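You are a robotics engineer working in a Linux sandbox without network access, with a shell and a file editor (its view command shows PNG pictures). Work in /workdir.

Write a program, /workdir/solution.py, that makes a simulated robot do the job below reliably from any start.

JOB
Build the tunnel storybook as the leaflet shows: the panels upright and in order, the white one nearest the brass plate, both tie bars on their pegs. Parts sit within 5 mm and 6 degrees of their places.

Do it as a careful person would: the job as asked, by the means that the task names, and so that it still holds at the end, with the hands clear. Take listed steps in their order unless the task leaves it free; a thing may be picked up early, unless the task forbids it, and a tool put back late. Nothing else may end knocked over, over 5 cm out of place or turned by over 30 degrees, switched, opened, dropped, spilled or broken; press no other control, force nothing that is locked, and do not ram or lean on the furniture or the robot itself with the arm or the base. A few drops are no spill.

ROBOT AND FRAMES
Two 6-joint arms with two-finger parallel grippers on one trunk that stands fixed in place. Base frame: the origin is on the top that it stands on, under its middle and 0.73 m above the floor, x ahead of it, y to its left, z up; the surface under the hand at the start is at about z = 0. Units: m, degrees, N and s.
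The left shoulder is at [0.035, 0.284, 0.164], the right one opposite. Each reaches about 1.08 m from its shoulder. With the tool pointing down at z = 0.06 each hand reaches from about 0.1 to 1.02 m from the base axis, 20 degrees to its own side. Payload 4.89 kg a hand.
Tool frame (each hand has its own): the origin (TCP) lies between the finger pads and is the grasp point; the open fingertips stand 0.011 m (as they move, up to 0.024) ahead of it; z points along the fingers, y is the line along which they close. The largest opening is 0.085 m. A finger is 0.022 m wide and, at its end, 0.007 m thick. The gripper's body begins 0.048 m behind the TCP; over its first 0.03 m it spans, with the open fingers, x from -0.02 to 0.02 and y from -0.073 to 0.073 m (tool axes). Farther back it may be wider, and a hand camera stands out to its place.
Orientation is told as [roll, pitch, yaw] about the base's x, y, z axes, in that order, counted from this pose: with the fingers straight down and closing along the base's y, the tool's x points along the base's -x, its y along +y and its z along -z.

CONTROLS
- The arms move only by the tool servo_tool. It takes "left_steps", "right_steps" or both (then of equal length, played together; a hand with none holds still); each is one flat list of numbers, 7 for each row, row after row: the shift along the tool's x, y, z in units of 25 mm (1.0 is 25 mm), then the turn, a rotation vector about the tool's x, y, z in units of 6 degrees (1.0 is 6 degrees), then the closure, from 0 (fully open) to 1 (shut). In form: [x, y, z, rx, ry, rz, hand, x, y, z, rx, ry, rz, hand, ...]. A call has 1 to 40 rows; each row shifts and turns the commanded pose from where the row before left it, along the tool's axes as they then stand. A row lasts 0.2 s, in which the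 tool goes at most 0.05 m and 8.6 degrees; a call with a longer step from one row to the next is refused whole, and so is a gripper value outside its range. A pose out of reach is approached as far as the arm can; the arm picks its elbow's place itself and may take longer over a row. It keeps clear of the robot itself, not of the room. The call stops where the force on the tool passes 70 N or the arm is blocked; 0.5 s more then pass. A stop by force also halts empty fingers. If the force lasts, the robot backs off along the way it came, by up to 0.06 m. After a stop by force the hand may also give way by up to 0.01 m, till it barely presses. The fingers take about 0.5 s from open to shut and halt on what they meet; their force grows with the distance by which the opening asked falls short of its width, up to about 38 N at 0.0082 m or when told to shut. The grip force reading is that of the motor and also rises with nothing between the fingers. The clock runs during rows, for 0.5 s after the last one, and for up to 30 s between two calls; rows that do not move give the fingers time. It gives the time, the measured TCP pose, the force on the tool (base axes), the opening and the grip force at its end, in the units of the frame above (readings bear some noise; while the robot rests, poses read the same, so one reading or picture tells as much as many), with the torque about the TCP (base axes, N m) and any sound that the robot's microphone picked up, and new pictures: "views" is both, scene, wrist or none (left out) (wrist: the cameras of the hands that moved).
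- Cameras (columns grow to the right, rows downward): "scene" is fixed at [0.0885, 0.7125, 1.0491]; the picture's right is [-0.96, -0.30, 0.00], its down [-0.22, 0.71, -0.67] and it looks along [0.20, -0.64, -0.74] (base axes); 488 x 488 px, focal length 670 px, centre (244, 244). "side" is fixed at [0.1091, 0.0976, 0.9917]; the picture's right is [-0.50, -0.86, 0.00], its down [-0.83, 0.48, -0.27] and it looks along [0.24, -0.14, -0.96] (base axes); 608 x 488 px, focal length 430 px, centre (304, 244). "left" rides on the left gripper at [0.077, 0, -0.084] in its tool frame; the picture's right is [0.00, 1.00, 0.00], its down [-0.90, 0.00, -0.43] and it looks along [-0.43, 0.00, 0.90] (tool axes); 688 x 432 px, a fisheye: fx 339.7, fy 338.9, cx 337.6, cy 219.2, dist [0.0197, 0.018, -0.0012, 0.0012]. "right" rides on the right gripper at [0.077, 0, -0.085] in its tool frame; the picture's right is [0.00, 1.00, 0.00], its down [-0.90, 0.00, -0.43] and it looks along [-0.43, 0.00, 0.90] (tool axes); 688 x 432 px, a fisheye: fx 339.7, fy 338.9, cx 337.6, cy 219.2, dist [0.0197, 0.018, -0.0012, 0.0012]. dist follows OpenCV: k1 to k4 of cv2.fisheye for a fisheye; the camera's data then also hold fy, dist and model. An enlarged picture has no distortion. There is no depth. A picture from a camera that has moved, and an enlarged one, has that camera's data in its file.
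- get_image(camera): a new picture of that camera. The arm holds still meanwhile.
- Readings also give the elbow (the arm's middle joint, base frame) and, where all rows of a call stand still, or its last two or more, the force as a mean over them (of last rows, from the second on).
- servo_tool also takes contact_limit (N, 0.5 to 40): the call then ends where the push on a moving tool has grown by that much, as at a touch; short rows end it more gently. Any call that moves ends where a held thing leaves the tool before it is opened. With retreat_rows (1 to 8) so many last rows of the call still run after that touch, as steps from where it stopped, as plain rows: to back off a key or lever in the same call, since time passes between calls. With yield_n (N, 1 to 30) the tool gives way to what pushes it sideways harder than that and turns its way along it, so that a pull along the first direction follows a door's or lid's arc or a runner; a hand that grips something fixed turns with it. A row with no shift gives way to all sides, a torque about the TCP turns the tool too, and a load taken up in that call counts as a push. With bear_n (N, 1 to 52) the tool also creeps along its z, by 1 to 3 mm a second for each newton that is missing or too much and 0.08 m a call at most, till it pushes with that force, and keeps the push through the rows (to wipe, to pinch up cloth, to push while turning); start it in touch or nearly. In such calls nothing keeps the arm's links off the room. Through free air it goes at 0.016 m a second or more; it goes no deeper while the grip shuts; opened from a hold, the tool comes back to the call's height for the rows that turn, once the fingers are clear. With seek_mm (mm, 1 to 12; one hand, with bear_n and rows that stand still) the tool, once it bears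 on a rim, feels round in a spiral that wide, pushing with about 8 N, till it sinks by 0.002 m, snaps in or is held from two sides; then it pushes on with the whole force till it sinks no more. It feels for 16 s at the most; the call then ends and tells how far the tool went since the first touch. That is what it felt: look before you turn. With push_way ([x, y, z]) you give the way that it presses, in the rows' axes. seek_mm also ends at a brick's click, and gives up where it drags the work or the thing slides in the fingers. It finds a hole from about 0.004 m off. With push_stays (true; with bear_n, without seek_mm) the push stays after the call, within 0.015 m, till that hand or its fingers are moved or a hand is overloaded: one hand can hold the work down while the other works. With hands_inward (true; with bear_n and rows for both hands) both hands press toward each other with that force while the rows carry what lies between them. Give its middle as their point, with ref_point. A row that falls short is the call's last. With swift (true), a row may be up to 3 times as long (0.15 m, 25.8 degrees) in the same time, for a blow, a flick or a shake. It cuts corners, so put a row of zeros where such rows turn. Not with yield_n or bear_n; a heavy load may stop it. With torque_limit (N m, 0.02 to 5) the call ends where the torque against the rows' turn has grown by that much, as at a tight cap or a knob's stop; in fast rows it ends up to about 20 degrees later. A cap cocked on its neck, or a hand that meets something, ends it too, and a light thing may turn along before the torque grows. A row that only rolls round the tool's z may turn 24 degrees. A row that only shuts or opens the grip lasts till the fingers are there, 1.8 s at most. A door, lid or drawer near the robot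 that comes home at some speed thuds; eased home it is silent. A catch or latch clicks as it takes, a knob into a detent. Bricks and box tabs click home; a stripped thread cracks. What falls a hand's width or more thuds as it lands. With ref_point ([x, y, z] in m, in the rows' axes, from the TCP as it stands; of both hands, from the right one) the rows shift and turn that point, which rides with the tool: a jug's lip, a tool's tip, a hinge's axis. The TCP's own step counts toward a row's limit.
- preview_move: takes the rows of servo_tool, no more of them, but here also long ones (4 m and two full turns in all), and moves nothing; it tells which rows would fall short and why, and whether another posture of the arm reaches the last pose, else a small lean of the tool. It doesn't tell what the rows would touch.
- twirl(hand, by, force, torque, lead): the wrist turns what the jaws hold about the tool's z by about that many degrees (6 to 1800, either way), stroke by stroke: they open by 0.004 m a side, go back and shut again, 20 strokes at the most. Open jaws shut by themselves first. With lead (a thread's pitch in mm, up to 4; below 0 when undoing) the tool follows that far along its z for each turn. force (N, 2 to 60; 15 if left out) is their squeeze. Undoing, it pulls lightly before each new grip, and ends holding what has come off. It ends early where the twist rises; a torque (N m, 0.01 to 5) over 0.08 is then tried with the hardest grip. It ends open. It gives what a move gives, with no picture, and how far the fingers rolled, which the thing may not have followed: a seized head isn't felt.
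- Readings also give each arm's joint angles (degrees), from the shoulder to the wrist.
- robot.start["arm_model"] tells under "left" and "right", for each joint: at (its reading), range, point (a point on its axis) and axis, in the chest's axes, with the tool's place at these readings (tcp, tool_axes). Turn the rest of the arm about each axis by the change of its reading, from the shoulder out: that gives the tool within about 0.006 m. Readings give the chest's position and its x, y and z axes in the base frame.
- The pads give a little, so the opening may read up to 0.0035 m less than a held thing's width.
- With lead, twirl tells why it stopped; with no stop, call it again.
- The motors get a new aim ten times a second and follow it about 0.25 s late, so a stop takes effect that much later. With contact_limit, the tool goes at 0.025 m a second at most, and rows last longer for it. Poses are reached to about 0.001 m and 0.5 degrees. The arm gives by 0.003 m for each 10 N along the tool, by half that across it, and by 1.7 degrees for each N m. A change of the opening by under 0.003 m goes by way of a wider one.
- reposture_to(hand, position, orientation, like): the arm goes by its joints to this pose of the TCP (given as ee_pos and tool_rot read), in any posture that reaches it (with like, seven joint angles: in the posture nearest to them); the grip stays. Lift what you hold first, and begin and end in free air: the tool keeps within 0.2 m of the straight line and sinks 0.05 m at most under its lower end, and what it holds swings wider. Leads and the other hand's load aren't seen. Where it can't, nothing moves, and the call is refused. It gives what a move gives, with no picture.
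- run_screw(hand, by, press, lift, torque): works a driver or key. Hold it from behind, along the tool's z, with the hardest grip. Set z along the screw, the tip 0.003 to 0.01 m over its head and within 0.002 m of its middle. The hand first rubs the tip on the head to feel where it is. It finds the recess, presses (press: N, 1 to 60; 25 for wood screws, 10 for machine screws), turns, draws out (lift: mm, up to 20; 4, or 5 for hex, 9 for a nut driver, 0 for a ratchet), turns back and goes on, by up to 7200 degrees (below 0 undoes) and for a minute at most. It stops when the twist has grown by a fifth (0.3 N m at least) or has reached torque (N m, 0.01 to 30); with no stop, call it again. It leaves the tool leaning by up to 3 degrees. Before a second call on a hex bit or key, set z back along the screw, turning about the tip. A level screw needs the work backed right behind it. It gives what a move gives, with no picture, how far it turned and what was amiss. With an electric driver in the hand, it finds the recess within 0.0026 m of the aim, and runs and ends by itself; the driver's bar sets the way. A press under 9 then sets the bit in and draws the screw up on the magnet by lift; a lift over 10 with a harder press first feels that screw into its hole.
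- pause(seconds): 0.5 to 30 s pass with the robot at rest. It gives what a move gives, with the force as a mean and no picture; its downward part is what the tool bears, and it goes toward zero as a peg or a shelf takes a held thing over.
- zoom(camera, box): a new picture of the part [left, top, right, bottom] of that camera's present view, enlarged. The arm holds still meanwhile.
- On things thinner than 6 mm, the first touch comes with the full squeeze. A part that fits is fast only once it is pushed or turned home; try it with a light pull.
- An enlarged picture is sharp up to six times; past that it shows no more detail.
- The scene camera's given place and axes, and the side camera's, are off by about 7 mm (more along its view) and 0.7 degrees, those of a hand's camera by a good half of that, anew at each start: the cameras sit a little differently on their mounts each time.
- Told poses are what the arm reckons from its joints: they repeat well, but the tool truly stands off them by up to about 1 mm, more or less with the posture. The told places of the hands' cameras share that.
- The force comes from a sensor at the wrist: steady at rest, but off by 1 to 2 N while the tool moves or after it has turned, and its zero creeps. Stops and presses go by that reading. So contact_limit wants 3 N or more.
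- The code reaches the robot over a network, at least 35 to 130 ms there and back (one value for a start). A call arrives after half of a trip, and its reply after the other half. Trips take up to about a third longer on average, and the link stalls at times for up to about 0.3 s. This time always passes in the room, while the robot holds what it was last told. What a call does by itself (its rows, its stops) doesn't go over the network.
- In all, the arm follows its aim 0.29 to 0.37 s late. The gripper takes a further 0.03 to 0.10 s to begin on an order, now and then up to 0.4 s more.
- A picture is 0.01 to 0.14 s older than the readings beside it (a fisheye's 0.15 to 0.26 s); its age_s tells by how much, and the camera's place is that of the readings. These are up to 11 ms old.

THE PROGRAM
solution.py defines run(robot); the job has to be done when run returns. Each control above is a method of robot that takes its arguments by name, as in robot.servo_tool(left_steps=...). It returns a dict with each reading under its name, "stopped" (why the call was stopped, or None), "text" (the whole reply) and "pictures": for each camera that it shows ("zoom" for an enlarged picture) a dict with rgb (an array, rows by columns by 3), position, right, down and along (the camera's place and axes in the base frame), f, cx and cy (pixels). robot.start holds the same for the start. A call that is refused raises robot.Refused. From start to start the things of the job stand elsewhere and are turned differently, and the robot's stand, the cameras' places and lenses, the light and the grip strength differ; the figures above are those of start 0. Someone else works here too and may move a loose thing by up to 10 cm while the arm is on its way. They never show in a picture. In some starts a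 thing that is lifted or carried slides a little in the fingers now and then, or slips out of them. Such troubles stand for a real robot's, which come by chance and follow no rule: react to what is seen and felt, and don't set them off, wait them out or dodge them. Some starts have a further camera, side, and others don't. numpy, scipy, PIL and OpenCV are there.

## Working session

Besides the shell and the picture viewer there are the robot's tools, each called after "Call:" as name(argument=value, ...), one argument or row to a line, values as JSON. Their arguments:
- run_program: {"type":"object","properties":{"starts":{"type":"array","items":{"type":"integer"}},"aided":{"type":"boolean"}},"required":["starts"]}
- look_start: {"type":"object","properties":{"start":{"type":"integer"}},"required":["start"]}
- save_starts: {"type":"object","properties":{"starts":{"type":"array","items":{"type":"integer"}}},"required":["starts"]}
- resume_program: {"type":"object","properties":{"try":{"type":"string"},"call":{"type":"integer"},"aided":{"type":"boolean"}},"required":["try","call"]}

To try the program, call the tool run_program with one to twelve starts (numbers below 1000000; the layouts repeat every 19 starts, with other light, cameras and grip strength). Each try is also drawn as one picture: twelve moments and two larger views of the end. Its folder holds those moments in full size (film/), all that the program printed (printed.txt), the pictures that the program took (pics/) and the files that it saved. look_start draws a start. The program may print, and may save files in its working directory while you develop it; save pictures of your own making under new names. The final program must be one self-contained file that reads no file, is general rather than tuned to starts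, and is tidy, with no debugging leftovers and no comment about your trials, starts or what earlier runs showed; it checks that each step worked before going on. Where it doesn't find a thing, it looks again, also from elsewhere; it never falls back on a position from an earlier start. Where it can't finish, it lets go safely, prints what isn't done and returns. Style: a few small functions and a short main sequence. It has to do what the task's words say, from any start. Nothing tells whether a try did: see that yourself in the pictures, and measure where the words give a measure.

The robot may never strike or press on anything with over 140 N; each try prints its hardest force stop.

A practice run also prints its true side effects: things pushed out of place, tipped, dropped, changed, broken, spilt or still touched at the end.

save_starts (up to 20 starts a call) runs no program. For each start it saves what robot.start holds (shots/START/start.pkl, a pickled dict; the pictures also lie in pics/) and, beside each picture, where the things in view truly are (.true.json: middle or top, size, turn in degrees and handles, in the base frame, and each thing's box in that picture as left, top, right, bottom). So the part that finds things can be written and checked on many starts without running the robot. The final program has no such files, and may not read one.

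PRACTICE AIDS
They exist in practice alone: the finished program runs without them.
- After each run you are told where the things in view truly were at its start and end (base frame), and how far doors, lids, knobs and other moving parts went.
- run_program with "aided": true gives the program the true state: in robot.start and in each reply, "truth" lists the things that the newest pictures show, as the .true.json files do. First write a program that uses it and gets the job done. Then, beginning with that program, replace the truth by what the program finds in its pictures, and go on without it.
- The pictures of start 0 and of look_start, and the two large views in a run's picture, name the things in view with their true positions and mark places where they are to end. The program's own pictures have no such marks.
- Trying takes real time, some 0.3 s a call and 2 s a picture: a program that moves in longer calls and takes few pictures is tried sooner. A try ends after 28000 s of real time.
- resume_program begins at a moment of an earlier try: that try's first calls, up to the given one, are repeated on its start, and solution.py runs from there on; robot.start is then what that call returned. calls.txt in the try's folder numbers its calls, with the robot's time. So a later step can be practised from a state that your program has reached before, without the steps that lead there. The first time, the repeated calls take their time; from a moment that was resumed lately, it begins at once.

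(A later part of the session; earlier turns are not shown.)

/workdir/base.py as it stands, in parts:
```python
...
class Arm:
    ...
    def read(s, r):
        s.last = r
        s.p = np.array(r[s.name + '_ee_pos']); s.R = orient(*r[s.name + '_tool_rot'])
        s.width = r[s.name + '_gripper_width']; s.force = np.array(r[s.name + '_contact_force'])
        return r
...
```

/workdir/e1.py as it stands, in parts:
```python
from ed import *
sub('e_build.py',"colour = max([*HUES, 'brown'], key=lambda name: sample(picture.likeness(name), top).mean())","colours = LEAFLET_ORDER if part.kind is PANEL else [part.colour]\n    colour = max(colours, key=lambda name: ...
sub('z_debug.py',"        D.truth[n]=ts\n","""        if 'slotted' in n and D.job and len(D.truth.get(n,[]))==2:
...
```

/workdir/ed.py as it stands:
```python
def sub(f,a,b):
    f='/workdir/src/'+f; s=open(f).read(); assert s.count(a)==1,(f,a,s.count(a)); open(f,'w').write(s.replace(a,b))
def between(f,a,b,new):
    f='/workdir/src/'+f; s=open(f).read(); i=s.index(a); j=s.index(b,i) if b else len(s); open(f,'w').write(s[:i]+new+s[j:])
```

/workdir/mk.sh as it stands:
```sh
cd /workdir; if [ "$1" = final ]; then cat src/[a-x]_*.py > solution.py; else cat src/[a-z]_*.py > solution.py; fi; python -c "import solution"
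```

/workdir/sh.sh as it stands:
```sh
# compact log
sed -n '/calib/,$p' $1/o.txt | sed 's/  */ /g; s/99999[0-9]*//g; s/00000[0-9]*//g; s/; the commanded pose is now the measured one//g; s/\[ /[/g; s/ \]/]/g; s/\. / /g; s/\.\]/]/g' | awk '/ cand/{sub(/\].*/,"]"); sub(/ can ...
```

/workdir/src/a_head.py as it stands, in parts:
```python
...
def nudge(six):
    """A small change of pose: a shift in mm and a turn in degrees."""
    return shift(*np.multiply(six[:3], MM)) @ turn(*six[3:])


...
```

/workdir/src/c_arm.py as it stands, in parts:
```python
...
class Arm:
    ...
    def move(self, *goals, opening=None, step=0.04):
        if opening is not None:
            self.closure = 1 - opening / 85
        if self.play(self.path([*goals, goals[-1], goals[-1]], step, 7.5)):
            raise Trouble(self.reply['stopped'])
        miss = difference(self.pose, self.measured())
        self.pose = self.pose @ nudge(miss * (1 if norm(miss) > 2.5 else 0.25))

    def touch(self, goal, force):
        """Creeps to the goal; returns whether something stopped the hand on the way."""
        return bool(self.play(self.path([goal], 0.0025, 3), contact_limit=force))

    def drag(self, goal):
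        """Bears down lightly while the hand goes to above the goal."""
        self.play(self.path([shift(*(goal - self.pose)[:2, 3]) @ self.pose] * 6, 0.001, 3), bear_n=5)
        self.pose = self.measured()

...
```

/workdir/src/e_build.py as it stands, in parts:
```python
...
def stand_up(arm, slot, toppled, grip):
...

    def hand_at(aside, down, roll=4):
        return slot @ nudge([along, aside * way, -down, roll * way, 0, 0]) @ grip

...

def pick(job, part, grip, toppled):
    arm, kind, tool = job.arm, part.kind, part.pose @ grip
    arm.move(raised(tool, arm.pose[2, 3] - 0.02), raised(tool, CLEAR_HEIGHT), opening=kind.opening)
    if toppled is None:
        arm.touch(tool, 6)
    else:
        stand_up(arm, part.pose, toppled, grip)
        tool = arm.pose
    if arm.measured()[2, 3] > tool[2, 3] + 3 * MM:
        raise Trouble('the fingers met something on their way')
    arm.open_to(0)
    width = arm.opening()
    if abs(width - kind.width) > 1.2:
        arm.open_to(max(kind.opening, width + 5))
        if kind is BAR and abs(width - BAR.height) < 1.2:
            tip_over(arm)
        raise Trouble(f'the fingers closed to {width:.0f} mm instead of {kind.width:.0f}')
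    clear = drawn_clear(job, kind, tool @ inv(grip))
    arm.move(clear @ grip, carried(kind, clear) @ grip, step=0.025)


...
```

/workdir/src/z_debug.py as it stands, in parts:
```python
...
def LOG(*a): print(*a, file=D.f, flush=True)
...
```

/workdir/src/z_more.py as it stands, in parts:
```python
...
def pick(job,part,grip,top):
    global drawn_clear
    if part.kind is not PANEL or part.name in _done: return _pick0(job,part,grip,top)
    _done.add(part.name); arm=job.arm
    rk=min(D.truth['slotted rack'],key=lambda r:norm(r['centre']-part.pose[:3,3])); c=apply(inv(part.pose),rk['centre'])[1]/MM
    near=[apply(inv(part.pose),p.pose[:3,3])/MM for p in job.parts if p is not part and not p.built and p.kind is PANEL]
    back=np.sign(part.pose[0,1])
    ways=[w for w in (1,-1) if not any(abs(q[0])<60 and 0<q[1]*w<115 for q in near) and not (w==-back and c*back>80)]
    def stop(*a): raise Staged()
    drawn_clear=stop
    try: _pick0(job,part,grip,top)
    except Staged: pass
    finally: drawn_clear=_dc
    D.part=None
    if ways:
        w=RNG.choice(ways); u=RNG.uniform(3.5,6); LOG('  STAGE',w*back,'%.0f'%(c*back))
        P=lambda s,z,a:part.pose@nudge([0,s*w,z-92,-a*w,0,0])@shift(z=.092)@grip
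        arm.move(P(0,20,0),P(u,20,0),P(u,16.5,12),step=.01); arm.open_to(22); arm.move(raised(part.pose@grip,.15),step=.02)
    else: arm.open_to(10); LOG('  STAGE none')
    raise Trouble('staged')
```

Call:
run_program(
  starts=[100,101,18,60,62,69],
  aided=true,
)

```text
start 100: the program ran to its end; ended at 740 s after 368 calls; force stops 0; side effects: none; picture: runs/064_start100/film.png
truly, at the start (base frame, m): black pleated side middle [0.424, 0.15, 0.069], turned -178.0 degrees; black pleated side middle [0.441, -0.252, 0.069], turned -166.0 degrees; white painted panel middle [0.349, -0.275, 0.051], turned -76.0 degrees; green painted panel middle [0.24, 0.143, 0.051], turned -88.0 degrees; yellow painted panel middle [0.261, -0.296, 0.051], turned -76.0 degrees; teal painted panel middle [0.375, 0.148, 0.051], turned -88.0 degrees; pink painted panel middle [0.393, -0.264, 0.051], turned -76.0 degrees; blue painted panel middle [0.285, 0.145, 0.051], turned -88.0 degrees; red painted panel middle [0.305, -0.285, 0.051], turned -76.0 degrees; orange painted panel middle [0.33, 0.147, 0.051], turned -88.0 degrees; dark tie bar middle [0.134, -0.261, 0.005], turned 61.0 degrees; dark tie bar middle [0.143, -0.025, 0.005], turned 98.0 degrees; storybook leaflet middle [0.608, -0.098, 0.133], turned -88.0 degrees; slotted rack middle [0.338, 0.147, 0.01], turned -88.0 degrees; brown front cover middle [0.49, 0.442, 0.014], turned -90.0 degrees; orange page flap middle [0.405, 0.42, 0.012], turned to -0.0 degrees (shut 180.0, open 0.0)
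truly, at the end (base frame, m): black pleated side middle [0.34, -0.004, 0.076], turned -90.0 degrees; black pleated side middle [0.34, -0.121, 0.076], turned 90.0 degrees; white painted panel middle [0.281, -0.063, 0.078], turned -90.0 degrees; green painted panel middle [0.298, -0.063, 0.078], turned -90.0 degrees; yellow painted panel middle [0.315, -0.063, 0.078], turned -90.0 degrees; teal painted panel middle [0.332, -0.063, 0.078], turned -90.0 degrees; pink painted panel middle [0.349, -0.063, 0.078], turned -90.0 degrees; blue painted panel middle [0.366, -0.063, 0.078], turned -90.0 degrees; red painted panel middle [0.383, -0.063, 0.078], turned -90.0 degrees; orange painted panel middle [0.4, -0.063, 0.078], turned -90.0 degrees; dark tie bar middle [0.275, -0.064, 0.131], turned 90.0 degrees; dark tie bar middle [0.404, -0.063, 0.131], turned 90.0 degrees; dark wooden plinth middle [0.341, -0.063, 0.019], turned -90.0 degrees; slotted rack middle [0.375, -0.27, 0.01], turned -76.0 degrees; slotted rack middle [0.335, 0.147, 0.01], turned -88.0 degrees; storybook leaflet middle [0.608, -0.098, 0.133], turned -88.0 degrees
truly, parts that move: orange page flap turns from 180 (shut) to 0 (open) degrees: -0 at the start, -0 to -0 on the way, -0 at the end; purple page flap turns from 180 (shut) to 0 (open) degrees: -0 at the start, -0 to -0 on the way, -0 at the end
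orange panel: staged
red panel: staged
red panel: stopped in row 8 (left hand): the held thing left the tool; the commanded pose is now the measured one
blue panel: staged
pink panel: staged
teal panel: staged
yellow panel: staged
green panel: staged
white panel: staged
The storybook is built.

start 101: the program ran to its end; ended at 801 s after 390 calls; force stops 0; side effects: none; picture: runs/064_start101/film.png
truly, at the start (base frame, m): black pleated side middle [0.368, 0.201, 0.069], turned -150.0 degrees; black pleated side middle [0.389, -0.282, 0.069], turned -176.0 degrees; white painted panel middle [0.294, -0.288, 0.051], turned -86.0 degrees; green painted panel middle [0.207, 0.109, 0.051], turned -60.0 degrees; yellow painted panel middle [0.205, -0.294, 0.051], turned -86.0 degrees; teal painted panel middle [0.324, 0.176, 0.051], turned -60.0 degrees; pink painted panel middle [0.339, -0.285, 0.051], turned -86.0 degrees; blue painted panel middle [0.246, 0.131, 0.051], turned -60.0 degrees; red painted panel middle [0.249, -0.291, 0.051], turned -86.0 degrees; orange painted panel middle [0.285, 0.154, 0.051], turned -60.0 degrees; dark tie bar middle [0.162, -0.086, 0.005], turned 151.0 degrees; dark tie bar middle [0.475, -0.056, 0.005], turned -98.0 degrees; storybook leaflet middle [0.617, 0.008, 0.133], turned -89.0 degrees; orange page flap middle [0.405, 0.42, 0.012], turned to -0.0 degrees (shut 180.0, open 0.0); brown front cover middle [0.49, 0.442, 0.014], turned -90.0 degrees; orange fold-up page middle [0.35, 0.442, 0.012], turned -90.0 degrees
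truly, at the end (base frame, m): black pleated side middle [0.339, -0.122, 0.076], turned 90.0 degrees; black pleated side middle [0.34, -0.005, 0.076], turned -90.0 degrees; white painted panel middle [0.28, -0.062, 0.078], turned -90.0 degrees; green painted panel middle [0.297, -0.062, 0.078], turned -90.0 degrees; yellow painted panel middle [0.314, -0.062, 0.078], turned -90.0 degrees; teal painted panel middle [0.332, -0.062, 0.078], turned -90.0 degrees; pink painted panel middle [0.349, -0.062, 0.078], turned -90.0 degrees; blue painted panel middle [0.366, -0.062, 0.078], turned -90.0 degrees; red painted panel middle [0.383, -0.062, 0.078], turned -90.0 degrees; orange painted panel middle [0.399, -0.062, 0.078], turned -90.0 degrees; dark tie bar middle [0.275, -0.062, 0.131], turned 90.0 degrees; dark tie bar middle [0.405, -0.064, 0.131], turned -90.0 degrees; dark wooden plinth middle [0.339, -0.063, 0.019], turned -90.0 degrees; slotted rack middle [0.286, -0.289, 0.01], turned -87.0 degrees; slotted rack middle [0.296, 0.159, 0.01], turned -61.0 degrees; storybook leaflet middle [0.617, 0.008, 0.133], turned -89.0 degrees
truly, parts that move: orange page flap turns from 180 (shut) to 0 (open) degrees: -0 at the start, -0 to -0 on the way, -0 at the end; purple page flap turns from 180 (shut) to 0 (open) degrees: -0 at the start, -0 to -0 on the way, -0 at the end
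orange panel: staged
red panel: staged
blue panel: staged
pink panel: staged
teal panel: staged
yellow panel: staged
green panel: staged
white panel: staged
The storybook is built.

start 18: the program ran to its end; ended at 548 s after 283 calls; force stops 0; side effects: none; picture: runs/064_start18/film.png
truly, at the start (base frame, m): black pleated side middle [0.401, 0.079, 0.069], turned -178.0 degrees; black pleated side middle [0.473, -0.36, 0.069], turned 171.0 degrees; white painted panel middle [0.379, -0.345, 0.051], turned -99.0 degrees; green painted panel middle [0.216, 0.074, 0.051], turned -88.0 degrees; yellow painted panel middle [0.29, -0.331, 0.051], turned -99.0 degrees; teal painted panel middle [0.351, 0.078, 0.051], turned -88.0 degrees; pink painted panel middle [0.424, -0.352, 0.051], turned -99.0 degrees; blue painted panel middle [0.261, 0.075, 0.051], turned -88.0 degrees; red painted panel middle [0.335, -0.338, 0.051], turned -99.0 degrees; orange painted panel middle [0.306, 0.076, 0.051], turned -88.0 degrees; dark tie bar middle [0.114, -0.102, 0.005], turned 61.0 degrees; dark tie bar middle [0.516, -0.12, 0.005], turned -89.0 degrees; slotted rack middle [0.387, -0.346, 0.01], turned -99.0 degrees; storybook leaflet middle [0.657, -0.034, 0.133], turned -86.0 degrees; dark wooden plinth middle [0.39, -0.112, 0.019], turned -90.0 degrees; slotted rack middle [0.314, 0.076, 0.01], turned -88.0 degrees
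truly, at the end (base frame, m): black pleated side middle [0.391, -0.054, 0.076], turned -90.0 degrees; black pleated side middle [0.391, -0.171, 0.076], turned 90.0 degrees; white painted panel middle [0.368, -0.344, 0.051], turned -99.0 degrees; green painted panel middle [0.216, 0.074, 0.051], turned -89.0 degrees; yellow painted panel middle [0.279, -0.33, 0.051], turned -99.0 degrees; teal painted panel middle [0.351, 0.077, 0.051], turned -89.0 degrees; pink painted panel middle [0.465, -0.359, 0.023], turned -99.0 degrees; blue painted panel middle [0.417, -0.112, 0.078], turned -90.0 degrees; red painted panel middle [0.433, -0.112, 0.078], turned -90.0 degrees; orange painted panel middle [0.45, -0.113, 0.078], turned -90.0 degrees; dark tie bar middle [0.114, -0.102, 0.005], turned 61.0 degrees; dark tie bar middle [0.128, 0.066, 0.005], turned -90.0 degrees; slotted rack middle [0.376, -0.345, 0.01], turned -99.0 degrees; dark wooden plinth middle [0.39, -0.112, 0.019], turned -90.0 degrees; storybook leaflet middle [0.657, -0.034, 0.133], turned -86.0 degrees
truly, parts that move: orange page flap turns from 180 (shut) to 0 (open) degrees: -0 at the start, -0 to -0 on the way, -0 at the end; purple page flap turns from 180 (shut) to 0 (open) degrees: -0 at the start, -0 to -0 on the way, -0 at the end
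orange panel: staged
red panel: staged
blue panel: staged
pink panel: staged
pink panel: the fingers closed to 0 mm instead of 2
Stopped: the pink panel was not found
Not in place: pink panel, teal panel, yellow panel, green panel, white panel, back tie bar, front tie bar

start 60: the program ran to its end; ended at 695 s after 347 calls; force stops 0; side effects: none; picture: runs/064_start60/film.png
truly, at the start (base frame, m): black pleated side middle [0.514, 0.127, 0.069], turned 173.0 degrees; black pleated side middle [0.403, -0.319, 0.069], turned -156.0 degrees; white painted panel middle [0.316, -0.357, 0.051], turned -66.0 degrees; green painted panel middle [0.33, 0.149, 0.051], turned -97.0 degrees; yellow painted panel middle [0.234, -0.393, 0.051], turned -66.0 degrees; teal painted panel middle [0.464, 0.133, 0.051], turned -97.0 degrees; pink painted panel middle [0.357, -0.339, 0.051], turned -66.0 degrees; blue painted panel middle [0.375, 0.143, 0.051], turned -97.0 degrees; red painted panel middle [0.275, -0.375, 0.051], turned -66.0 degrees; orange painted panel middle [0.42, 0.138, 0.051], turned -97.0 degrees; dark tie bar middle [0.212, -0.079, 0.005], turned -179.0 degrees; dark tie bar middle [0.534, -0.178, 0.005], turned -92.0 degrees; storybook leaflet middle [0.674, -0.112, 0.133], turned -90.0 degrees; brown front cover middle [0.54, 0.392, 0.014], turned -90.0 degrees; orange page flap middle [0.455, 0.37, 0.012], turned to -0.0 degrees (shut 180.0, open 0.0); dark wooden plinth middle [0.39, -0.112, 0.019], turned -90.0 degrees
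truly, at the end (base frame, m): black pleated side middle [0.391, -0.17, 0.076], turned 90.0 degrees; black pleated side middle [0.391, -0.054, 0.076], turned -90.0 degrees; white painted panel middle [0.305, -0.362, 0.051], turned -66.0 degrees; green painted panel middle [0.376, 0.143, 0.021], turned -97.0 degrees; yellow painted panel middle [0.365, -0.112, 0.078], turned -90.0 degrees; teal painted panel middle [0.382, -0.113, 0.078], turned -90.0 degrees; pink painted panel middle [0.4, -0.112, 0.078], turned -90.0 degrees; blue painted panel middle [0.417, -0.112, 0.078], turned -90.0 degrees; red painted panel middle [0.434, -0.112, 0.078], turned -90.0 degrees; orange painted panel middle [0.45, -0.112, 0.078], turned -90.0 degrees; dark tie bar middle [0.212, -0.079, 0.005], turned -179.0 degrees; dark tie bar middle [0.182, -0.001, 0.005], turned 180.0 degrees; slotted rack middle [0.419, 0.138, 0.01], turned -97.0 degrees; purple page flap middle [0.315, 0.37, 0.012], turned to -0.0 degrees (shut 180.0, open 0.0); orange page flap middle [0.455, 0.37, 0.012], turned to -0.0 degrees (shut 180.0, open 0.0); orange fold-up page middle [0.4, 0.392, 0.012], turned -90.0 degrees
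truly, parts that move: orange page flap turns from 180 (shut) to 0 (open) degrees: -0 at the start, -0 to -0 on the way, -0 at the end; purple page flap turns from 180 (shut) to 0 (open) degrees: -0 at the start, -0 to -0 on the way, -0 at the end
front tie bar: stopped in row 1 (left hand): the held thing left the tool; the commanded pose is now the measured one
orange panel: staged
red panel: staged
blue panel: staged
pink panel: staged
teal panel: staged
yellow panel: staged
green panel: staged
green panel: stopped in row 9 (left hand): the held thing left the tool; the commanded pose is now the measured one
green panel: the fingers closed to 0 mm instead of 2
green panel: the fingers closed to 0 mm instead of 2
green panel: the fingers closed to 0 mm instead of 2
Stopped: five tries did not bring the green panel to its place
Not in place: green panel, white panel, back tie bar, front tie bar

start 62: the program ran to its end; ended at 703 s after 351 calls; force stops 0; side effects: none; picture: runs/064_start62/film.png
truly, at the start (base frame, m): black pleated side middle [0.424, 0.15, 0.069], turned -178.0 degrees; black pleated side middle [0.441, -0.252, 0.069], turned -166.0 degrees; white painted panel middle [0.349, -0.274, 0.051], turned -76.0 degrees; green painted panel middle [0.24, 0.144, 0.051], turned -88.0 degrees; yellow painted panel middle [0.262, -0.296, 0.051], turned -76.0 degrees; teal painted panel middle [0.375, 0.148, 0.051], turned -88.0 degrees; pink painted panel middle [0.393, -0.264, 0.051], turned -76.0 degrees; blue painted panel middle [0.285, 0.145, 0.051], turned -88.0 degrees; red painted panel middle [0.305, -0.285, 0.051], turned -76.0 degrees; orange painted panel middle [0.33, 0.147, 0.051], turned -88.0 degrees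; dark tie bar middle [0.134, -0.261, 0.005], turned 61.0 degrees; dark tie bar middle [0.143, -0.025, 0.005], turned 98.0 degrees; storybook leaflet middle [0.608, -0.098, 0.133], turned -88.0 degrees; brown front cover middle [0.49, 0.443, 0.014], turned -90.0 degrees; slotted rack middle [0.338, 0.147, 0.01], turned -88.0 degrees; orange page flap middle [0.405, 0.42, 0.012], turned to -0.0 degrees (shut 180.0, open 0.0)
truly, at the end (base frame, m): black pleated side middle [0.34, -0.005, 0.076], turned -90.0 degrees; black pleated side middle [0.34, -0.122, 0.076], turned 90.0 degrees; white painted panel middle [0.281, -0.063, 0.078], turned -90.0 degrees; green painted panel middle [0.298, -0.063, 0.078], turned -90.0 degrees; yellow painted panel middle [0.315, -0.063, 0.078], turned -90.0 degrees; teal painted panel middle [0.332, -0.063, 0.078], turned -90.0 degrees; pink painted panel middle [0.349, -0.063, 0.078], turned -90.0 degrees; blue painted panel middle [0.366, -0.063, 0.078], turned -90.0 degrees; red painted panel middle [0.383, -0.063, 0.078], turned -90.0 degrees; orange painted panel middle [0.4, -0.063, 0.078], turned -90.0 degrees; dark tie bar middle [0.275, -0.064, 0.131], turned 90.0 degrees; dark tie bar middle [0.404, -0.064, 0.131], turned 90.0 degrees; dark wooden plinth middle [0.341, -0.063, 0.019], turned -90.0 degrees; slotted rack middle [0.347, -0.275, 0.01], turned -77.0 degrees; slotted rack middle [0.333, 0.147, 0.01], turned -88.0 degrees; storybook leaflet middle [0.608, -0.098, 0.133], turned -88.0 degrees
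truly, parts that move: orange page flap turns from 180 (shut) to 0 (open) degrees: -0 at the start, -0 to -0 on the way, -0 at the end; purple page flap turns from 180 (shut) to 0 (open) degrees: -0 at the start, -0 to -0 on the way, -0 at the end
orange panel: staged
red panel: staged
blue panel: staged
pink panel: staged
teal panel: staged
yellow panel: staged
green panel: staged
white panel: staged
The storybook is built.

start 69: the program ran to its end; ended at 757 s after 371 calls; force stops 0; side effects: none; picture: runs/064_start69/film.png
truly, at the start (base frame, m): black pleated side middle [0.385, 0.191, 0.069], turned 176.0 degrees; black pleated side middle [0.448, -0.27, 0.069], turned -153.0 degrees; white painted panel middle [0.364, -0.314, 0.051], turned -63.0 degrees; green painted panel middle [0.201, 0.205, 0.051], turned -94.0 degrees; yellow painted panel middle [0.284, -0.355, 0.051], turned -63.0 degrees; teal painted panel middle [0.336, 0.194, 0.051], turned -94.0 degrees; pink painted panel middle [0.404, -0.293, 0.051], turned -63.0 degrees; blue painted panel middle [0.246, 0.201, 0.051], turned -94.0 degrees; red painted panel middle [0.324, -0.334, 0.051], turned -63.0 degrees; orange painted panel middle [0.291, 0.198, 0.051], turned -94.0 degrees; dark tie bar middle [0.172, -0.094, 0.005], turned -98.0 degrees; dark tie bar middle [0.483, -0.068, 0.005], turned -76.0 degrees; storybook leaflet middle [0.624, -0.062, 0.133], turned -90.0 degrees; brown front cover middle [0.49, 0.442, 0.014], turned -90.0 degrees; dark wooden plinth middle [0.34, -0.062, 0.019], turned -90.0 degrees; orange page flap middle [0.405, 0.42, 0.012], turned to -0.0 degrees (shut 180.0, open 0.0)
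truly, at the end (base frame, m): black pleated side middle [0.341, -0.004, 0.076], turned -90.0 degrees; black pleated side middle [0.341, -0.121, 0.076], turned 90.0 degrees; white painted panel middle [0.281, -0.063, 0.078], turned -90.0 degrees; green painted panel middle [0.299, -0.063, 0.078], turned -90.0 degrees; yellow painted panel middle [0.316, -0.062, 0.078], turned -90.0 degrees; teal painted panel middle [0.333, -0.062, 0.078], turned -90.0 degrees; pink painted panel middle [0.35, -0.063, 0.078], turned -90.0 degrees; blue painted panel middle [0.366, -0.062, 0.078], turned -90.0 degrees; red painted panel middle [0.383, -0.062, 0.078], turned -90.0 degrees; orange painted panel middle [0.4, -0.063, 0.078], turned -90.0 degrees; dark tie bar middle [0.405, -0.063, 0.131], turned -90.0 degrees; dark tie bar middle [0.275, -0.061, 0.131], turned -90.0 degrees; dark wooden plinth middle [0.341, -0.062, 0.019], turned -90.0 degrees; slotted rack middle [0.373, -0.309, 0.01], turned -63.0 degrees; storybook leaflet middle [0.624, -0.062, 0.133], turned -90.0 degrees; slotted rack middle [0.28, 0.199, 0.01], turned -94.0 degrees
truly, parts that move: orange page flap turns from 180 (shut) to 0 (open) degrees: -0 at the start, -0 to -0 on the way, -0 at the end; purple page flap turns from 180 (shut) to 0 (open) degrees: -0 at the start, -0 to -0 on the way, -0 at the end
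orange panel: staged
red panel: staged
blue panel: staged
pink panel: staged
teal panel: staged
yellow panel: staged
green panel: staged
white panel: staged
The storybook is built.
```

```bash
cd /workdir && cat > st.sh <<'E'
for d in runs/$1_start*; do echo $d; sh sh.sh $d | grep -E 'STAGE -?1|VERDICT|END' | sed 's/r0[.0-9]* f0[.0-9]* seen [^|]*|//g; s/ MOVED [^|]*|//g; s/ grip \[-*0 -*0 -*1\] |//g; s/ held [0-9]* \[0 0 0\]//g' | cut -c1-600; done; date
E
sh st.sh 064
```

```text
runs/064_start100
# 169 pink panel |  STAGE 1.0 -37 | RACK 177 [11 1] | r0.16 r0.25 TOPPLED 183 [-0.9 -11.7 51 2 0.3] None |  err [1.1 -0.2 0.8 -0.3 0] | touch 1 10.3 | 
# 200 teal panel |  STAGE -1.0 -36 | r0.83 TOPPLED 213 [0.5 55.7 21 90 0.3] [0.5 57.5] | RACK 219 [4 0] | RACK 220 [7 0] | STOOD 220 | err [0.7 0.2 0.1 0.2 0] | touch 1 9.5 | 
# 260 green panel |  STAGE 1.0 100 | r0.15 r0.92 TOPPLED 274 [-0.8 -55.7 21 90 0.2] [-0.6 -54] | RACK 280 [-8 0] | RACK 281 [-8 -1] | STOOD 281 | RACK 282 [8 1] | err [0.3 -0.2 -0.7 -0.1 0] | touch 1 8.5 | 
# 292 white panel |  STAGE -1.0 8 | r0.87 TOPPLED 305 [-0.9 56.6 21 90 0.4] [0 58] | RACK 311 [4 1] | RACK 312 [9 1] | STOOD 312 | err [0.6 0.2 -0.4 0 0] | touch 1 8.7 | 
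# 348 front tie bar | r0.69  r0.68 f0.97 held 360 [2 0.7 0] err [1 -0.2 0.9 -0.1 0] | touch 1 10.2 | r0.69 VERDICT OK 2.0 [] |
END calls 368 t 740.0 real 1444 cpu 66 |
runs/064_start101
# 180 pink panel |  STAGE 1.0 -37 | r0.34 r0.90 TOPPLED 194 [-0.4 -60.9 21 90 0.2] [1.5 -61.5] | RACK 200 [-11 0] | RACK 201 [-8 -1] | STOOD 201 | RACK 202 [10 0] | err [1.7 0.2 -0.9 0 1] | touch 1 8.5 | 
# 212 teal panel |  STAGE -1.0 -37 | r0.86 TOPPLED 225 [-2 55 21 90 0.5] [0 55.5] | RACK 231 [5 3] | STOOD 232 | err [2 0 -2.4 0.2 0] | SLID 238 [-2.4 -0.5 2.2 -0.2 -0] w 1.9 z 0.124 | touch 1 7.4 | 
# 272 green panel |  STAGE 1.0 98 | r0.15 r0.93 TOPPLED 286 [-0.7 -54.5 21 90 -0.5] [0.5 -54.5] | touch 1 4.5 | STOOD 294 | SLID 297 [-2.5 -0 2.9 -0.1 -0] w 1.9 z 0.259 | err [2.5 0 -2.9 0.1 0] | touch 1 6.8 | 
# 305 white panel |  STAGE 1.0 8 | r0.30 r0.76 TOPPLED 319 [-0.7 -56.3 21 90 -0.3] [0.9 -56.5] | RACK 325 [-7 0] | STOOD 326 | err [2.4 0.2 -0.8 0.1 0] | touch 1 8.9 | 
# 370 front tie bar | r0.67  grip [-0 8 1] | touch 1 -0.7 | SLID 378 [-3.4 1 0.3 -0.3 -0] w 13.8 z 0.025 | r0.69 f0.99 held 382 [-3.4 1.2 0] err [1.1 -0.2 0.3 0 0] | touch 1 10.4 | r0.69 VERDICT OK 1.8 [] |
END calls 390 t 801.0 real 1550 cpu 67 |
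runs/064_start18
# 178 pink panel |  grip [-0 -8 1] | STAGE 1.0 -38 | r0.35 r0.92 TOPPLED 192 [-1 -61.3 21 90 1.2] [-0.8 -61.5] | grip [-0 -8 1] | RACK 198 [-12 1] | STOOD 199 | ! 201 pick the fingers closed to 0 mm instead of 2 | r0.34 r0.53 TOPPLED 205 [-1.3 -41 23 77 0.2] None | r0.36 f0.40  pink panel [39.1 1.1 28 3 77]; teal panel [0.9 -1.1 0 2 0]; yellow panel [2.1 -0.7 0 0 0]; green panel [2 -0.1 0 2 0]; white panel [0 -0 0 0 0]; back tie bar [0 0 0 -1 0]; front tie bar [2 -0 0 0 0]; r0.16 f0.25  r0.16 f0.18  r0.16 f0.29  pink panel [55.8 -7.6 28 -3 77]; teal panel [3 0.8 0 2 0]; yellow panel [2.1 -0.7 
TROUBLE 283 |VERDICT BAD 363.7 [('pink panel', array([247 , 66.5, 55 , 9 , 77])), ('teal panel', array([-189 , -30.5, 27 , -1 , 0])), ('yellow panel', array([218 , -85.5, 27 , 9 , 0])), ('green panel', array([-186 , -131.5, 27 , -1 , 0])), ('white panel', array([232 , 37.5, 27 , 9 , 0])), ('back tie bar', array([-10., -341., 126., 29., 0])), ('front tie bar', array([-10., -211., 126., 29., 0]))] |
END calls 283 t 547.5 real 1057 cpu 102 |
runs/064_start60
# 187 pink panel |  STAGE 1.0 -37 | r0.32 r0.94 TOPPLED 201 [0.1 -55 21 90 0.2] [0.5 -54.5] | RACK 207 [-9 -5] | STOOD 208 | err [0.2 -0.1 -2.2 0 0] | touch 1 10.7 | 
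# 219 teal panel |  STAGE -1.0 -37 | r0.89 TOPPLED 232 [0.2 54.8 21 90 0.6] [1 55] | RACK 238 [6 0] | STOOD 239 | err [0.6 0.4 -1.9 0 0] | touch 1 8.5 | 
# 279 green panel |  STAGE 1.0 99 | r0.13 r0.93 TOPPLED 293 [0.4 -56.3 21 90 -0.3] [1 -56.5] | RACK 299 [-8 1] | RACK 300 [-5 1] | STOOD 300 | STOP 302 stopped in row 9 (left hand): the held thing left the tool | ! 302 pick stopped in row 9 (left hand): the held thing left the tool | r0.13 r0.95 TOPPLED 306 [0.3 -47.2 21 90 -0.3] [0.5 -47.5] | STOOD 313 | ! 315 pick the fingers closed to 0 mm instead of 2 | r0.13 r0.93 TOPPLED 319 [-0.2 -42.3 21 90 -0.3] [0.4 -42] | STOOD 326 | ! 328 pick the fingers closed to 0 mm instead of 2 | r0.13 r0.92 TOPPLED 332 [-0.1 -43.3 21 90 -0.3] [0.4 -42.5] | ST
TROUBLE 347 |VERDICT BAD 276.6 [('green panel', array([-255 , 27.5, 57 , 7 , 90])), ('white panel', array([250 , -26.5, 27 , -24 , 0])), ('back tie bar', array([-33., -244., 126., -1., 0])), ('front tie bar', array([-33., -114., 126., -1., 0]))] |
END calls 347 t 694.9 real 1266 cpu 64 |
runs/064_start62
# 157 pink panel |  STAGE 1.0 -37 | r0.32 r0.83 TOPPLED 171 [0.3 -55 21 90 0.5] [1 -54.5] | RACK 177 [-12 -2] | RACK 178 [-4 -1] | STOOD 178 | err [-0.7 -0.3 -2 0.2 0] | touch 1 7.5 | 
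# 189 teal panel |  STAGE -1.0 -36 | r0.86 TOPPLED 202 [2 54.6 21 90 0.1] [1.1 55.5] | RACK 208 [6 0] | STOOD 209 | err [-0.1 0.5 -2.4 0 0] | touch 1 10.5 | 
# 249 green panel |  STAGE 1.0 99 | r0.13 r0.92 TOPPLED 263 [0.6 -56.6 21 90 0.2] [-0 -55.5] | RACK 269 [-7 0] | STOOD 270 | err [-1.5 -0 -0.6 0 0] | touch 1 8.9 | 
# 281 white panel |  STAGE -1.0 9 | r0.75 TOPPLED 294 [0.6 55.6 21 90 -0.3] [0.1 56.5] | RACK 300 [4 1] | STOOD 301 | err [0.9 0.3 -1.2 0 0] | touch 1 9.1 | 
# 331 front tie bar | r0.77  r0.69 f0.92 held 343 [1.7 0.6 0] err [0.5 0.2 0.8 0 0] | touch 1 9.9 | r0.65 VERDICT OK 2.2 [] |
END calls 351 t 702.9 real 1373 cpu 64 |
runs/064_start69
# 176 pink panel |  STAGE 1.0 -37 | r0.32 r0.85 TOPPLED 190 [0.5 -55 21 90 -0.3] [-0.5 -55.5] | RACK 196 [-10 -5] | STOOD 197 | err [0.2 -0.3 -2 0 0] | touch 1 7.5 | 
# 208 teal panel |  STAGE 1.0 -38 | r0.30 r0.91 TOPPLED 222 [-0 -54.6 21 90 0.5] [0.5 -55.5] | RACK 228 [-11 1] | STOOD 229 | err [-0.2 -0.2 -2.3 -0.3 0] | touch 1 7.1 | 
# 269 green panel |  STAGE 1.0 97 | r0.14 r0.93 TOPPLED 283 [-0.7 -54.3 21 90 0.3] [-0.5 -55.5] | RACK 289 [-5 0] | STOOD 290 | err [1.3 0 -1.2 -0.2 0] | touch 1 8.9 | 
# 301 white panel |  STAGE -1.0 8 | r0.76 TOPPLED 314 [-0.2 55.7 21 90 -0.3] [-0.4 56] | RACK 320 [5 2] | STOOD 321 | err [0.4 0 -0.5 -0.1 0] | touch 1 8.6 | 
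# 351 front tie bar | r0.72  grip [-0 -16 1] | r0.65 f0.95 held 363 [-1.6 -1.4 0] err [-0.9 -0.6 1.3 0 0] | touch 1 10.8 | r0.67 VERDICT OK 1.4 [] |
END calls 371 t 756.5 real 1437 cpu 66 |
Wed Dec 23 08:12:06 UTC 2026
```

```bash
cd /workdir && python - <<'E'
from ed import *
between('e_build.py','    def hand_at(','def pick(','''    def hand_at(aside, down, roll=6):
        return slot @ nudge([along, aside * way, -down, roll * way, 0, 0]) @ grip

    arm.move(hand_at(abs(middle) + 8, -40), opening=80)
    if arm.touch(hand_at(abs(middle) + 8, 69), 3):  # the foot still rests on the rail
        arm.drag(hand_at(70, 69))
    arm.move(*(hand_at(*point) for point in ((56, 69), (52, 57), (43, 45), (32, 34), (22, 27))), step=0.004)
    arm.move(hand_at(8, 0, roll=0), opening=50, step=0.008)


''')
s=open('z_topple.txt').read().replace("u=RNG.uniform(3.5,6); LOG('  STAGE',w*back,'%.0f'%(c*back))","u=RNG.uniform(3.5,6.5)*RNG.choice([1,-1]); LOG('  STAGE',w*back,'%.0f %.0f'%(c*back,u))").replace('P(u,16.5,12)','P(u,16,16)')
open('z_topple.txt','w').write(s)
E
cp z_topple.txt src/z_more.py && sh mk.sh && echo built
```

```text
built
```

Call:
run_program(
  starts=[18,60,3,8,13,16],
  aided=true,
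)

```text
start 18: the program ran to its end; ended at 753 s after 451 calls; force stops 0; side effects: none; picture: runs/065_start18/film.png
truly, at the start (base frame, m): black pleated side middle [0.401, 0.079, 0.069], turned -178.0 degrees; black pleated side middle [0.473, -0.36, 0.069], turned 171.0 degrees; white painted panel middle [0.379, -0.345, 0.051], turned -99.0 degrees; green painted panel middle [0.216, 0.074, 0.051], turned -88.0 degrees; yellow painted panel middle [0.29, -0.331, 0.051], turned -99.0 degrees; teal painted panel middle [0.351, 0.078, 0.051], turned -88.0 degrees; pink painted panel middle [0.424, -0.352, 0.051], turned -99.0 degrees; blue painted panel middle [0.261, 0.075, 0.051], turned -88.0 degrees; red painted panel middle [0.335, -0.338, 0.051], turned -99.0 degrees; orange painted panel middle [0.306, 0.076, 0.051], turned -88.0 degrees; dark tie bar middle [0.114, -0.102, 0.005], turned 61.0 degrees; dark tie bar middle [0.516, -0.12, 0.005], turned -89.0 degrees; slotted rack middle [0.387, -0.346, 0.01], turned -99.0 degrees; storybook leaflet middle [0.657, -0.034, 0.133], turned -86.0 degrees; dark wooden plinth middle [0.39, -0.112, 0.019], turned -90.0 degrees; slotted rack middle [0.314, 0.076, 0.01], turned -88.0 degrees
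truly, at the end (base frame, m): black pleated side middle [0.391, -0.054, 0.076], turned -90.0 degrees; black pleated side middle [0.391, -0.171, 0.076], turned 90.0 degrees; white painted panel middle [0.449, -0.357, 0.023], turned -98.0 degrees; green painted panel middle [0.349, -0.112, 0.078], turned -90.0 degrees; yellow painted panel middle [0.366, -0.113, 0.078], turned -91.0 degrees; teal painted panel middle [0.383, -0.112, 0.078], turned -90.0 degrees; pink painted panel middle [0.4, -0.113, 0.078], turned -90.0 degrees; blue painted panel middle [0.416, -0.113, 0.078], turned -90.0 degrees; red painted panel middle [0.433, -0.113, 0.078], turned -90.0 degrees; orange painted panel middle [0.45, -0.113, 0.078], turned -90.0 degrees; dark tie bar middle [0.114, -0.102, 0.005], turned 61.0 degrees; dark tie bar middle [0.13, 0.066, 0.005], turned -90.0 degrees; storybook leaflet middle [0.657, -0.034, 0.133], turned -86.0 degrees; dark wooden plinth middle [0.391, -0.113, 0.019], turned -90.0 degrees; slotted rack middle [0.296, 0.076, 0.01], turned -88.0 degrees; slotted rack middle [0.409, -0.351, 0.01], turned -98.0 degrees
truly, parts that move: orange page flap turns from 180 (shut) to 0 (open) degrees: -0 at the start, -0 to -0 on the way, -0 at the end; purple page flap turns from 180 (shut) to 0 (open) degrees: -0 at the start, -0 to -0 on the way, -0 at the end
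orange panel: staged
red panel: staged
blue panel: staged
pink panel: staged
teal panel: staged
yellow panel: staged
green panel: staged
white panel: staged
Stopped: the white panel was not found
Not in place: white panel, back tie bar, front tie bar

start 60: the program ran to its end; ended at 771 s after 371 calls; force stops 0; side effects: none; picture: runs/065_start60/film.png
truly, at the start (base frame, m): black pleated side middle [0.514, 0.127, 0.069], turned 173.0 degrees; black pleated side middle [0.403, -0.319, 0.069], turned -156.0 degrees; white painted panel middle [0.316, -0.357, 0.051], turned -66.0 degrees; green painted panel middle [0.33, 0.149, 0.051], turned -97.0 degrees; yellow painted panel middle [0.234, -0.393, 0.051], turned -66.0 degrees; teal painted panel middle [0.464, 0.133, 0.051], turned -97.0 degrees; pink painted panel middle [0.357, -0.339, 0.051], turned -66.0 degrees; blue painted panel middle [0.375, 0.143, 0.051], turned -97.0 degrees; red painted panel middle [0.275, -0.375, 0.051], turned -66.0 degrees; orange painted panel middle [0.42, 0.138, 0.051], turned -97.0 degrees; dark tie bar middle [0.212, -0.079, 0.005], turned -179.0 degrees; dark tie bar middle [0.534, -0.178, 0.005], turned -92.0 degrees; storybook leaflet middle [0.674, -0.112, 0.133], turned -90.0 degrees; brown front cover middle [0.54, 0.392, 0.014], turned -90.0 degrees; orange page flap middle [0.455, 0.37, 0.012], turned to -0.0 degrees (shut 180.0, open 0.0); dark wooden plinth middle [0.39, -0.112, 0.019], turned -90.0 degrees
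truly, at the end (base frame, m): black pleated side middle [0.39, -0.171, 0.076], turned 90.0 degrees; black pleated side middle [0.391, -0.054, 0.076], turned -90.0 degrees; white painted panel middle [0.331, -0.113, 0.078], turned -90.0 degrees; green painted panel middle [0.349, -0.112, 0.078], turned -90.0 degrees; yellow painted panel middle [0.366, -0.112, 0.078], turned -90.0 degrees; teal painted panel middle [0.383, -0.113, 0.078], turned -90.0 degrees; pink painted panel middle [0.4, -0.113, 0.078], turned -90.0 degrees; blue painted panel middle [0.416, -0.112, 0.078], turned -90.0 degrees; red painted panel middle [0.433, -0.112, 0.078], turned -90.0 degrees; orange painted panel middle [0.45, -0.112, 0.078], turned -90.0 degrees; dark tie bar middle [0.454, -0.113, 0.131], turned -90.0 degrees; dark tie bar middle [0.325, -0.113, 0.131], turned -90.0 degrees; dark wooden plinth middle [0.391, -0.112, 0.019], turned -90.0 degrees; slotted rack middle [0.332, -0.351, 0.01], turned -67.0 degrees; storybook leaflet middle [0.674, -0.112, 0.133], turned -90.0 degrees; slotted rack middle [0.417, 0.138, 0.01], turned -97.0 degrees
truly, parts that move: orange page flap turns from 180 (shut) to 0 (open) degrees: -0 at the start, -0 to -0 on the way, -0 at the end; purple page flap turns from 180 (shut) to 0 (open) degrees: -0 at the start, -0 to -0 on the way, -0 at the end
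orange panel: staged
red panel: staged
blue panel: staged
pink panel: staged
teal panel: staged
yellow panel: staged
green panel: staged
white panel: staged
The storybook is built.

start 3: the program ran to its end; ended at 599 s after 306 calls; force stops 0; side effects: none; picture: runs/065_start3/film.png
truly, at the start (base frame, m): black pleated side middle [0.514, 0.127, 0.069], turned 173.0 degrees; black pleated side middle [0.403, -0.319, 0.069], turned -156.0 degrees; white painted panel middle [0.316, -0.357, 0.051], turned -66.0 degrees; green painted panel middle [0.33, 0.149, 0.051], turned -97.0 degrees; yellow painted panel middle [0.234, -0.393, 0.051], turned -66.0 degrees; teal painted panel middle [0.464, 0.133, 0.051], turned -97.0 degrees; pink painted panel middle [0.357, -0.339, 0.051], turned -66.0 degrees; blue painted panel middle [0.375, 0.143, 0.051], turned -97.0 degrees; red painted panel middle [0.275, -0.375, 0.051], turned -66.0 degrees; orange painted panel middle [0.42, 0.138, 0.051], turned -97.0 degrees; dark tie bar middle [0.212, -0.079, 0.005], turned -179.0 degrees; dark tie bar middle [0.534, -0.178, 0.005], turned -92.0 degrees; storybook leaflet middle [0.674, -0.112, 0.133], turned -90.0 degrees; slotted rack middle [0.428, 0.137, 0.01], turned -97.0 degrees; orange page flap middle [0.455, 0.37, 0.012], turned to -0.0 degrees (shut 180.0, open 0.0); brown front cover middle [0.54, 0.392, 0.014], turned -90.0 degrees
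truly, at the end (base frame, m): black pleated side middle [0.391, -0.171, 0.076], turned 90.0 degrees; black pleated side middle [0.391, -0.054, 0.076], turned -90.0 degrees; white painted panel middle [0.278, -0.373, 0.051], turned -67.0 degrees; green painted panel middle [0.33, 0.149, 0.051], turned -97.0 degrees; yellow painted panel middle [0.196, -0.409, 0.051], turned -67.0 degrees; teal painted panel middle [0.465, 0.133, 0.051], turned -97.0 degrees; pink painted panel middle [0.369, -0.334, 0.023], turned -67.0 degrees; blue painted panel middle [0.416, -0.112, 0.078], turned -90.0 degrees; red painted panel middle [0.434, -0.113, 0.078], turned -90.0 degrees; orange painted panel middle [0.45, -0.113, 0.078], turned -90.0 degrees; dark tie bar middle [0.212, -0.079, 0.005], turned -179.0 degrees; dark tie bar middle [0.183, 0.0, 0.005], turned -180.0 degrees; slotted rack middle [0.287, -0.369, 0.01], turned -67.0 degrees; dark wooden plinth middle [0.39, -0.113, 0.019], turned -90.0 degrees; storybook leaflet middle [0.674, -0.112, 0.133], turned -90.0 degrees
truly, parts that move: orange page flap turns from 180 (shut) to 0 (open) degrees: -0 at the start, -0 to -0 on the way, -0 at the end; purple page flap turns from 180 (shut) to 0 (open) degrees: -0 at the start, -0 to -0 on the way, -0 at the end
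orange panel: staged
red panel: staged
red panel: stopped in row 8 (left hand): the held thing left the tool; the commanded pose is now the measured one
blue panel: staged
pink panel: staged
pink panel: the fingers closed to 0 mm instead of 2
pink panel: the fingers closed to 0 mm instead of 2
Stopped: the pink panel was not found
Not in place: pink panel, teal panel, yellow panel, green panel, white panel, back tie bar, front tie bar

start 8: the program ran to its end; ended at 611 s after 309 calls; force stops 0; side effects: none; picture: runs/065_start8/film.png
truly, at the start (base frame, m): black pleated side middle [0.377, 0.147, 0.069], turned -174.0 degrees; black pleated side middle [0.428, -0.307, 0.069], turned 176.0 degrees; white painted panel middle [0.334, -0.3, 0.051], turned -94.0 degrees; green painted panel middle [0.194, 0.127, 0.051], turned -84.0 degrees; yellow painted panel middle [0.244, -0.293, 0.051], turned -94.0 degrees; teal painted panel middle [0.328, 0.141, 0.051], turned -84.0 degrees; pink painted panel middle [0.379, -0.303, 0.051], turned -94.0 degrees; blue painted panel middle [0.238, 0.132, 0.051], turned -84.0 degrees; red painted panel middle [0.289, -0.296, 0.051], turned -94.0 degrees; orange painted panel middle [0.283, 0.136, 0.051], turned -84.0 degrees; dark tie bar middle [0.203, -0.065, 0.005], turned -102.0 degrees; dark tie bar middle [0.515, -0.041, 0.005], turned 90.0 degrees; storybook leaflet middle [0.663, -0.075, 0.133], turned -86.0 degrees; dark wooden plinth middle [0.39, -0.062, 0.019], turned -90.0 degrees; brown front cover middle [0.54, 0.442, 0.014], turned -90.0 degrees; orange page flap middle [0.455, 0.42, 0.012], turned to -0.0 degrees (shut 180.0, open 0.0)
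truly, at the end (base frame, m): black pleated side middle [0.391, -0.005, 0.076], turned -90.0 degrees; black pleated side middle [0.391, -0.121, 0.076], turned 90.0 degrees; white painted panel middle [0.325, -0.3, 0.051], turned -94.0 degrees; green painted panel middle [0.197, 0.127, 0.051], turned -84.0 degrees; yellow painted panel middle [0.236, -0.293, 0.051], turned -94.0 degrees; teal painted panel middle [0.332, 0.141, 0.051], turned -84.0 degrees; pink painted panel middle [0.423, -0.306, 0.023], turned -94.0 degrees; blue painted panel middle [0.416, -0.063, 0.078], turned -90.0 degrees; red painted panel middle [0.434, -0.062, 0.078], turned -90.0 degrees; orange painted panel middle [0.451, -0.063, 0.078], turned -90.0 degrees; dark tie bar middle [0.203, -0.065, 0.005], turned -102.0 degrees; dark tie bar middle [0.123, 0.012, 0.005], turned 105.0 degrees; slotted rack middle [0.334, -0.3, 0.01], turned -94.0 degrees; dark wooden plinth middle [0.39, -0.063, 0.019], turned -90.0 degrees; storybook leaflet middle [0.663, -0.075, 0.133], turned -86.0 degrees
truly, parts that move: orange page flap turns from 180 (shut) to 0 (open) degrees: -0 at the start, -0 to -0 on the way, -0 at the end; purple page flap turns from 180 (shut) to 0 (open) degrees: -0 at the start, -0 to -0 on the way, -0 at the end
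orange panel: staged
orange panel: stopped in row 8 (left hand): the held thing left the tool; the commanded pose is now the measured one
red panel: staged
blue panel: staged
pink panel: staged
pink panel: the fingers closed to 0 mm instead of 2
pink panel: the fingers closed to 0 mm instead of 2
Stopped: the pink panel was not found
Not in place: pink panel, teal panel, yellow panel, green panel, white panel, back tie bar, front tie bar

start 13: the program ran to its end; ended at 545 s after 281 calls; force stops 0; side effects: none; picture: runs/065_start13/film.png
truly, at the start (base frame, m): black pleated side middle [0.395, 0.168, 0.069], turned -161.0 degrees; black pleated side middle [0.513, -0.323, 0.069], turned 178.0 degrees; white painted panel middle [0.418, -0.32, 0.051], turned -92.0 degrees; green painted panel middle [0.221, 0.107, 0.051], turned -71.0 degrees; yellow painted panel middle [0.328, -0.317, 0.051], turned -92.0 degrees; teal painted panel middle [0.348, 0.152, 0.051], turned -71.0 degrees; pink painted panel middle [0.463, -0.322, 0.051], turned -92.0 degrees; blue painted panel middle [0.263, 0.122, 0.051], turned -71.0 degrees; red painted panel middle [0.373, -0.319, 0.051], turned -92.0 degrees; orange painted panel middle [0.306, 0.137, 0.051], turned -71.0 degrees; dark tie bar middle [0.137, -0.147, 0.005], turned -113.0 degrees; dark tie bar middle [0.533, -0.093, 0.005], turned -95.0 degrees; storybook leaflet middle [0.669, -0.139, 0.133], turned -88.0 degrees; brown front cover middle [0.54, 0.393, 0.014], turned -90.0 degrees; orange page flap middle [0.455, 0.37, 0.012], turned to -0.0 degrees (shut 180.0, open 0.0); slotted rack middle [0.426, -0.32, 0.01], turned -92.0 degrees
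truly, at the end (base frame, m): black pleated side middle [0.391, -0.054, 0.076], turned -90.0 degrees; black pleated side middle [0.391, -0.171, 0.076], turned 90.0 degrees; white painted panel middle [0.38, -0.319, 0.051], turned -92.0 degrees; green painted panel middle [0.227, 0.109, 0.051], turned -71.0 degrees; yellow painted panel middle [0.29, -0.315, 0.051], turned -92.0 degrees; teal painted panel middle [0.354, 0.153, 0.051], turned -71.0 degrees; pink painted panel middle [0.48, -0.323, 0.023], turned -92.0 degrees; blue painted panel middle [0.417, -0.112, 0.078], turned -90.0 degrees; red painted panel middle [0.433, -0.113, 0.078], turned -90.0 degrees; orange painted panel middle [0.451, -0.112, 0.078], turned -90.0 degrees; dark tie bar middle [0.137, -0.147, 0.005], turned -113.0 degrees; dark tie bar middle [0.172, -0.022, 0.005], turned -30.0 degrees; slotted rack middle [0.39, -0.32, 0.01], turned -92.0 degrees; storybook leaflet middle [0.669, -0.139, 0.133], turned -88.0 degrees; dark wooden plinth middle [0.391, -0.112, 0.019], turned -90.0 degrees
truly, parts that move: orange page flap turns from 180 (shut) to 0 (open) degrees: -0 at the start, -0 to -0 on the way, -0 at the end; purple page flap turns from 180 (shut) to 0 (open) degrees: -0 at the start, -0 to -0 on the way, -0 at the end
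orange panel: staged
red panel: staged
blue panel: staged
pink panel: staged
pink panel: the fingers closed to 0 mm instead of 2
Stopped: the pink panel was not found
Not in place: pink panel, teal panel, yellow panel, green panel, white panel, back tie bar, front tie bar

start 16: the program ran to its end; ended at 557 s after 290 calls; force stops 0; side effects: none; picture: runs/065_start16/film.png
truly, at the start (base frame, m): black pleated side middle [0.431, 0.191, 0.069], turned -164.0 degrees; black pleated side middle [0.433, -0.35, 0.069], turned 166.0 degrees; white painted panel middle [0.342, -0.326, 0.051], turned -104.0 degrees; green painted panel middle [0.253, 0.141, 0.051], turned -74.0 degrees; yellow painted panel middle [0.254, -0.304, 0.051], turned -104.0 degrees; teal painted panel middle [0.383, 0.178, 0.051], turned -74.0 degrees; pink painted panel middle [0.385, -0.337, 0.051], turned -104.0 degrees; blue painted panel middle [0.297, 0.154, 0.051], turned -74.0 degrees; red painted panel middle [0.298, -0.315, 0.051], turned -104.0 degrees; orange painted panel middle [0.34, 0.166, 0.051], turned -74.0 degrees; dark tie bar middle [0.191, -0.019, 0.005], turned -124.0 degrees; dark tie bar middle [0.145, -0.186, 0.005], turned 175.0 degrees; storybook leaflet middle [0.605, -0.14, 0.133], turned -93.0 degrees; slotted rack middle [0.349, -0.328, 0.01], turned -104.0 degrees; dark wooden plinth middle [0.34, -0.062, 0.019], turned -90.0 degrees; brown front cover middle [0.49, 0.442, 0.014], turned -90.0 degrees
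truly, at the end (base frame, m): black pleated side middle [0.34, -0.005, 0.076], turned -90.0 degrees; black pleated side middle [0.34, -0.121, 0.076], turned 90.0 degrees; white painted panel middle [0.302, -0.316, 0.051], turned -105.0 degrees; green painted panel middle [0.254, 0.142, 0.051], turned -74.0 degrees; yellow painted panel middle [0.215, -0.292, 0.051], turned -105.0 degrees; teal painted panel middle [0.384, 0.178, 0.051], turned -74.0 degrees; pink painted panel middle [0.396, -0.34, 0.023], turned -105.0 degrees; blue painted panel middle [0.366, -0.063, 0.078], turned -90.0 degrees; red painted panel middle [0.383, -0.062, 0.078], turned -90.0 degrees; orange painted panel middle [0.4, -0.062, 0.078], turned -90.0 degrees; dark tie bar middle [0.147, 0.023, 0.005], turned -120.0 degrees; dark tie bar middle [0.145, -0.186, 0.005], turned 175.0 degrees; slotted rack middle [0.311, -0.318, 0.01], turned -105.0 degrees; storybook leaflet middle [0.605, -0.14, 0.133], turned -93.0 degrees; dark wooden plinth middle [0.34, -0.063, 0.019], turned -90.0 degrees
truly, parts that move: purple page flap turns from 180 (shut) to 0 (open) degrees: -0 at the start, -0 to -0 on the way, -0 at the end; orange page flap turns from 180 (shut) to 0 (open) degrees: -0 at the start, -0 to -0 on the way, -0 at the end
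orange panel: staged
red panel: staged
blue panel: staged
pink panel: staged
pink panel: the fingers closed to 0 mm instead of 2
Stopped: the pink panel was not found
Not in place: pink panel, teal panel, yellow panel, green panel, white panel, back tie bar, front tie bar
```

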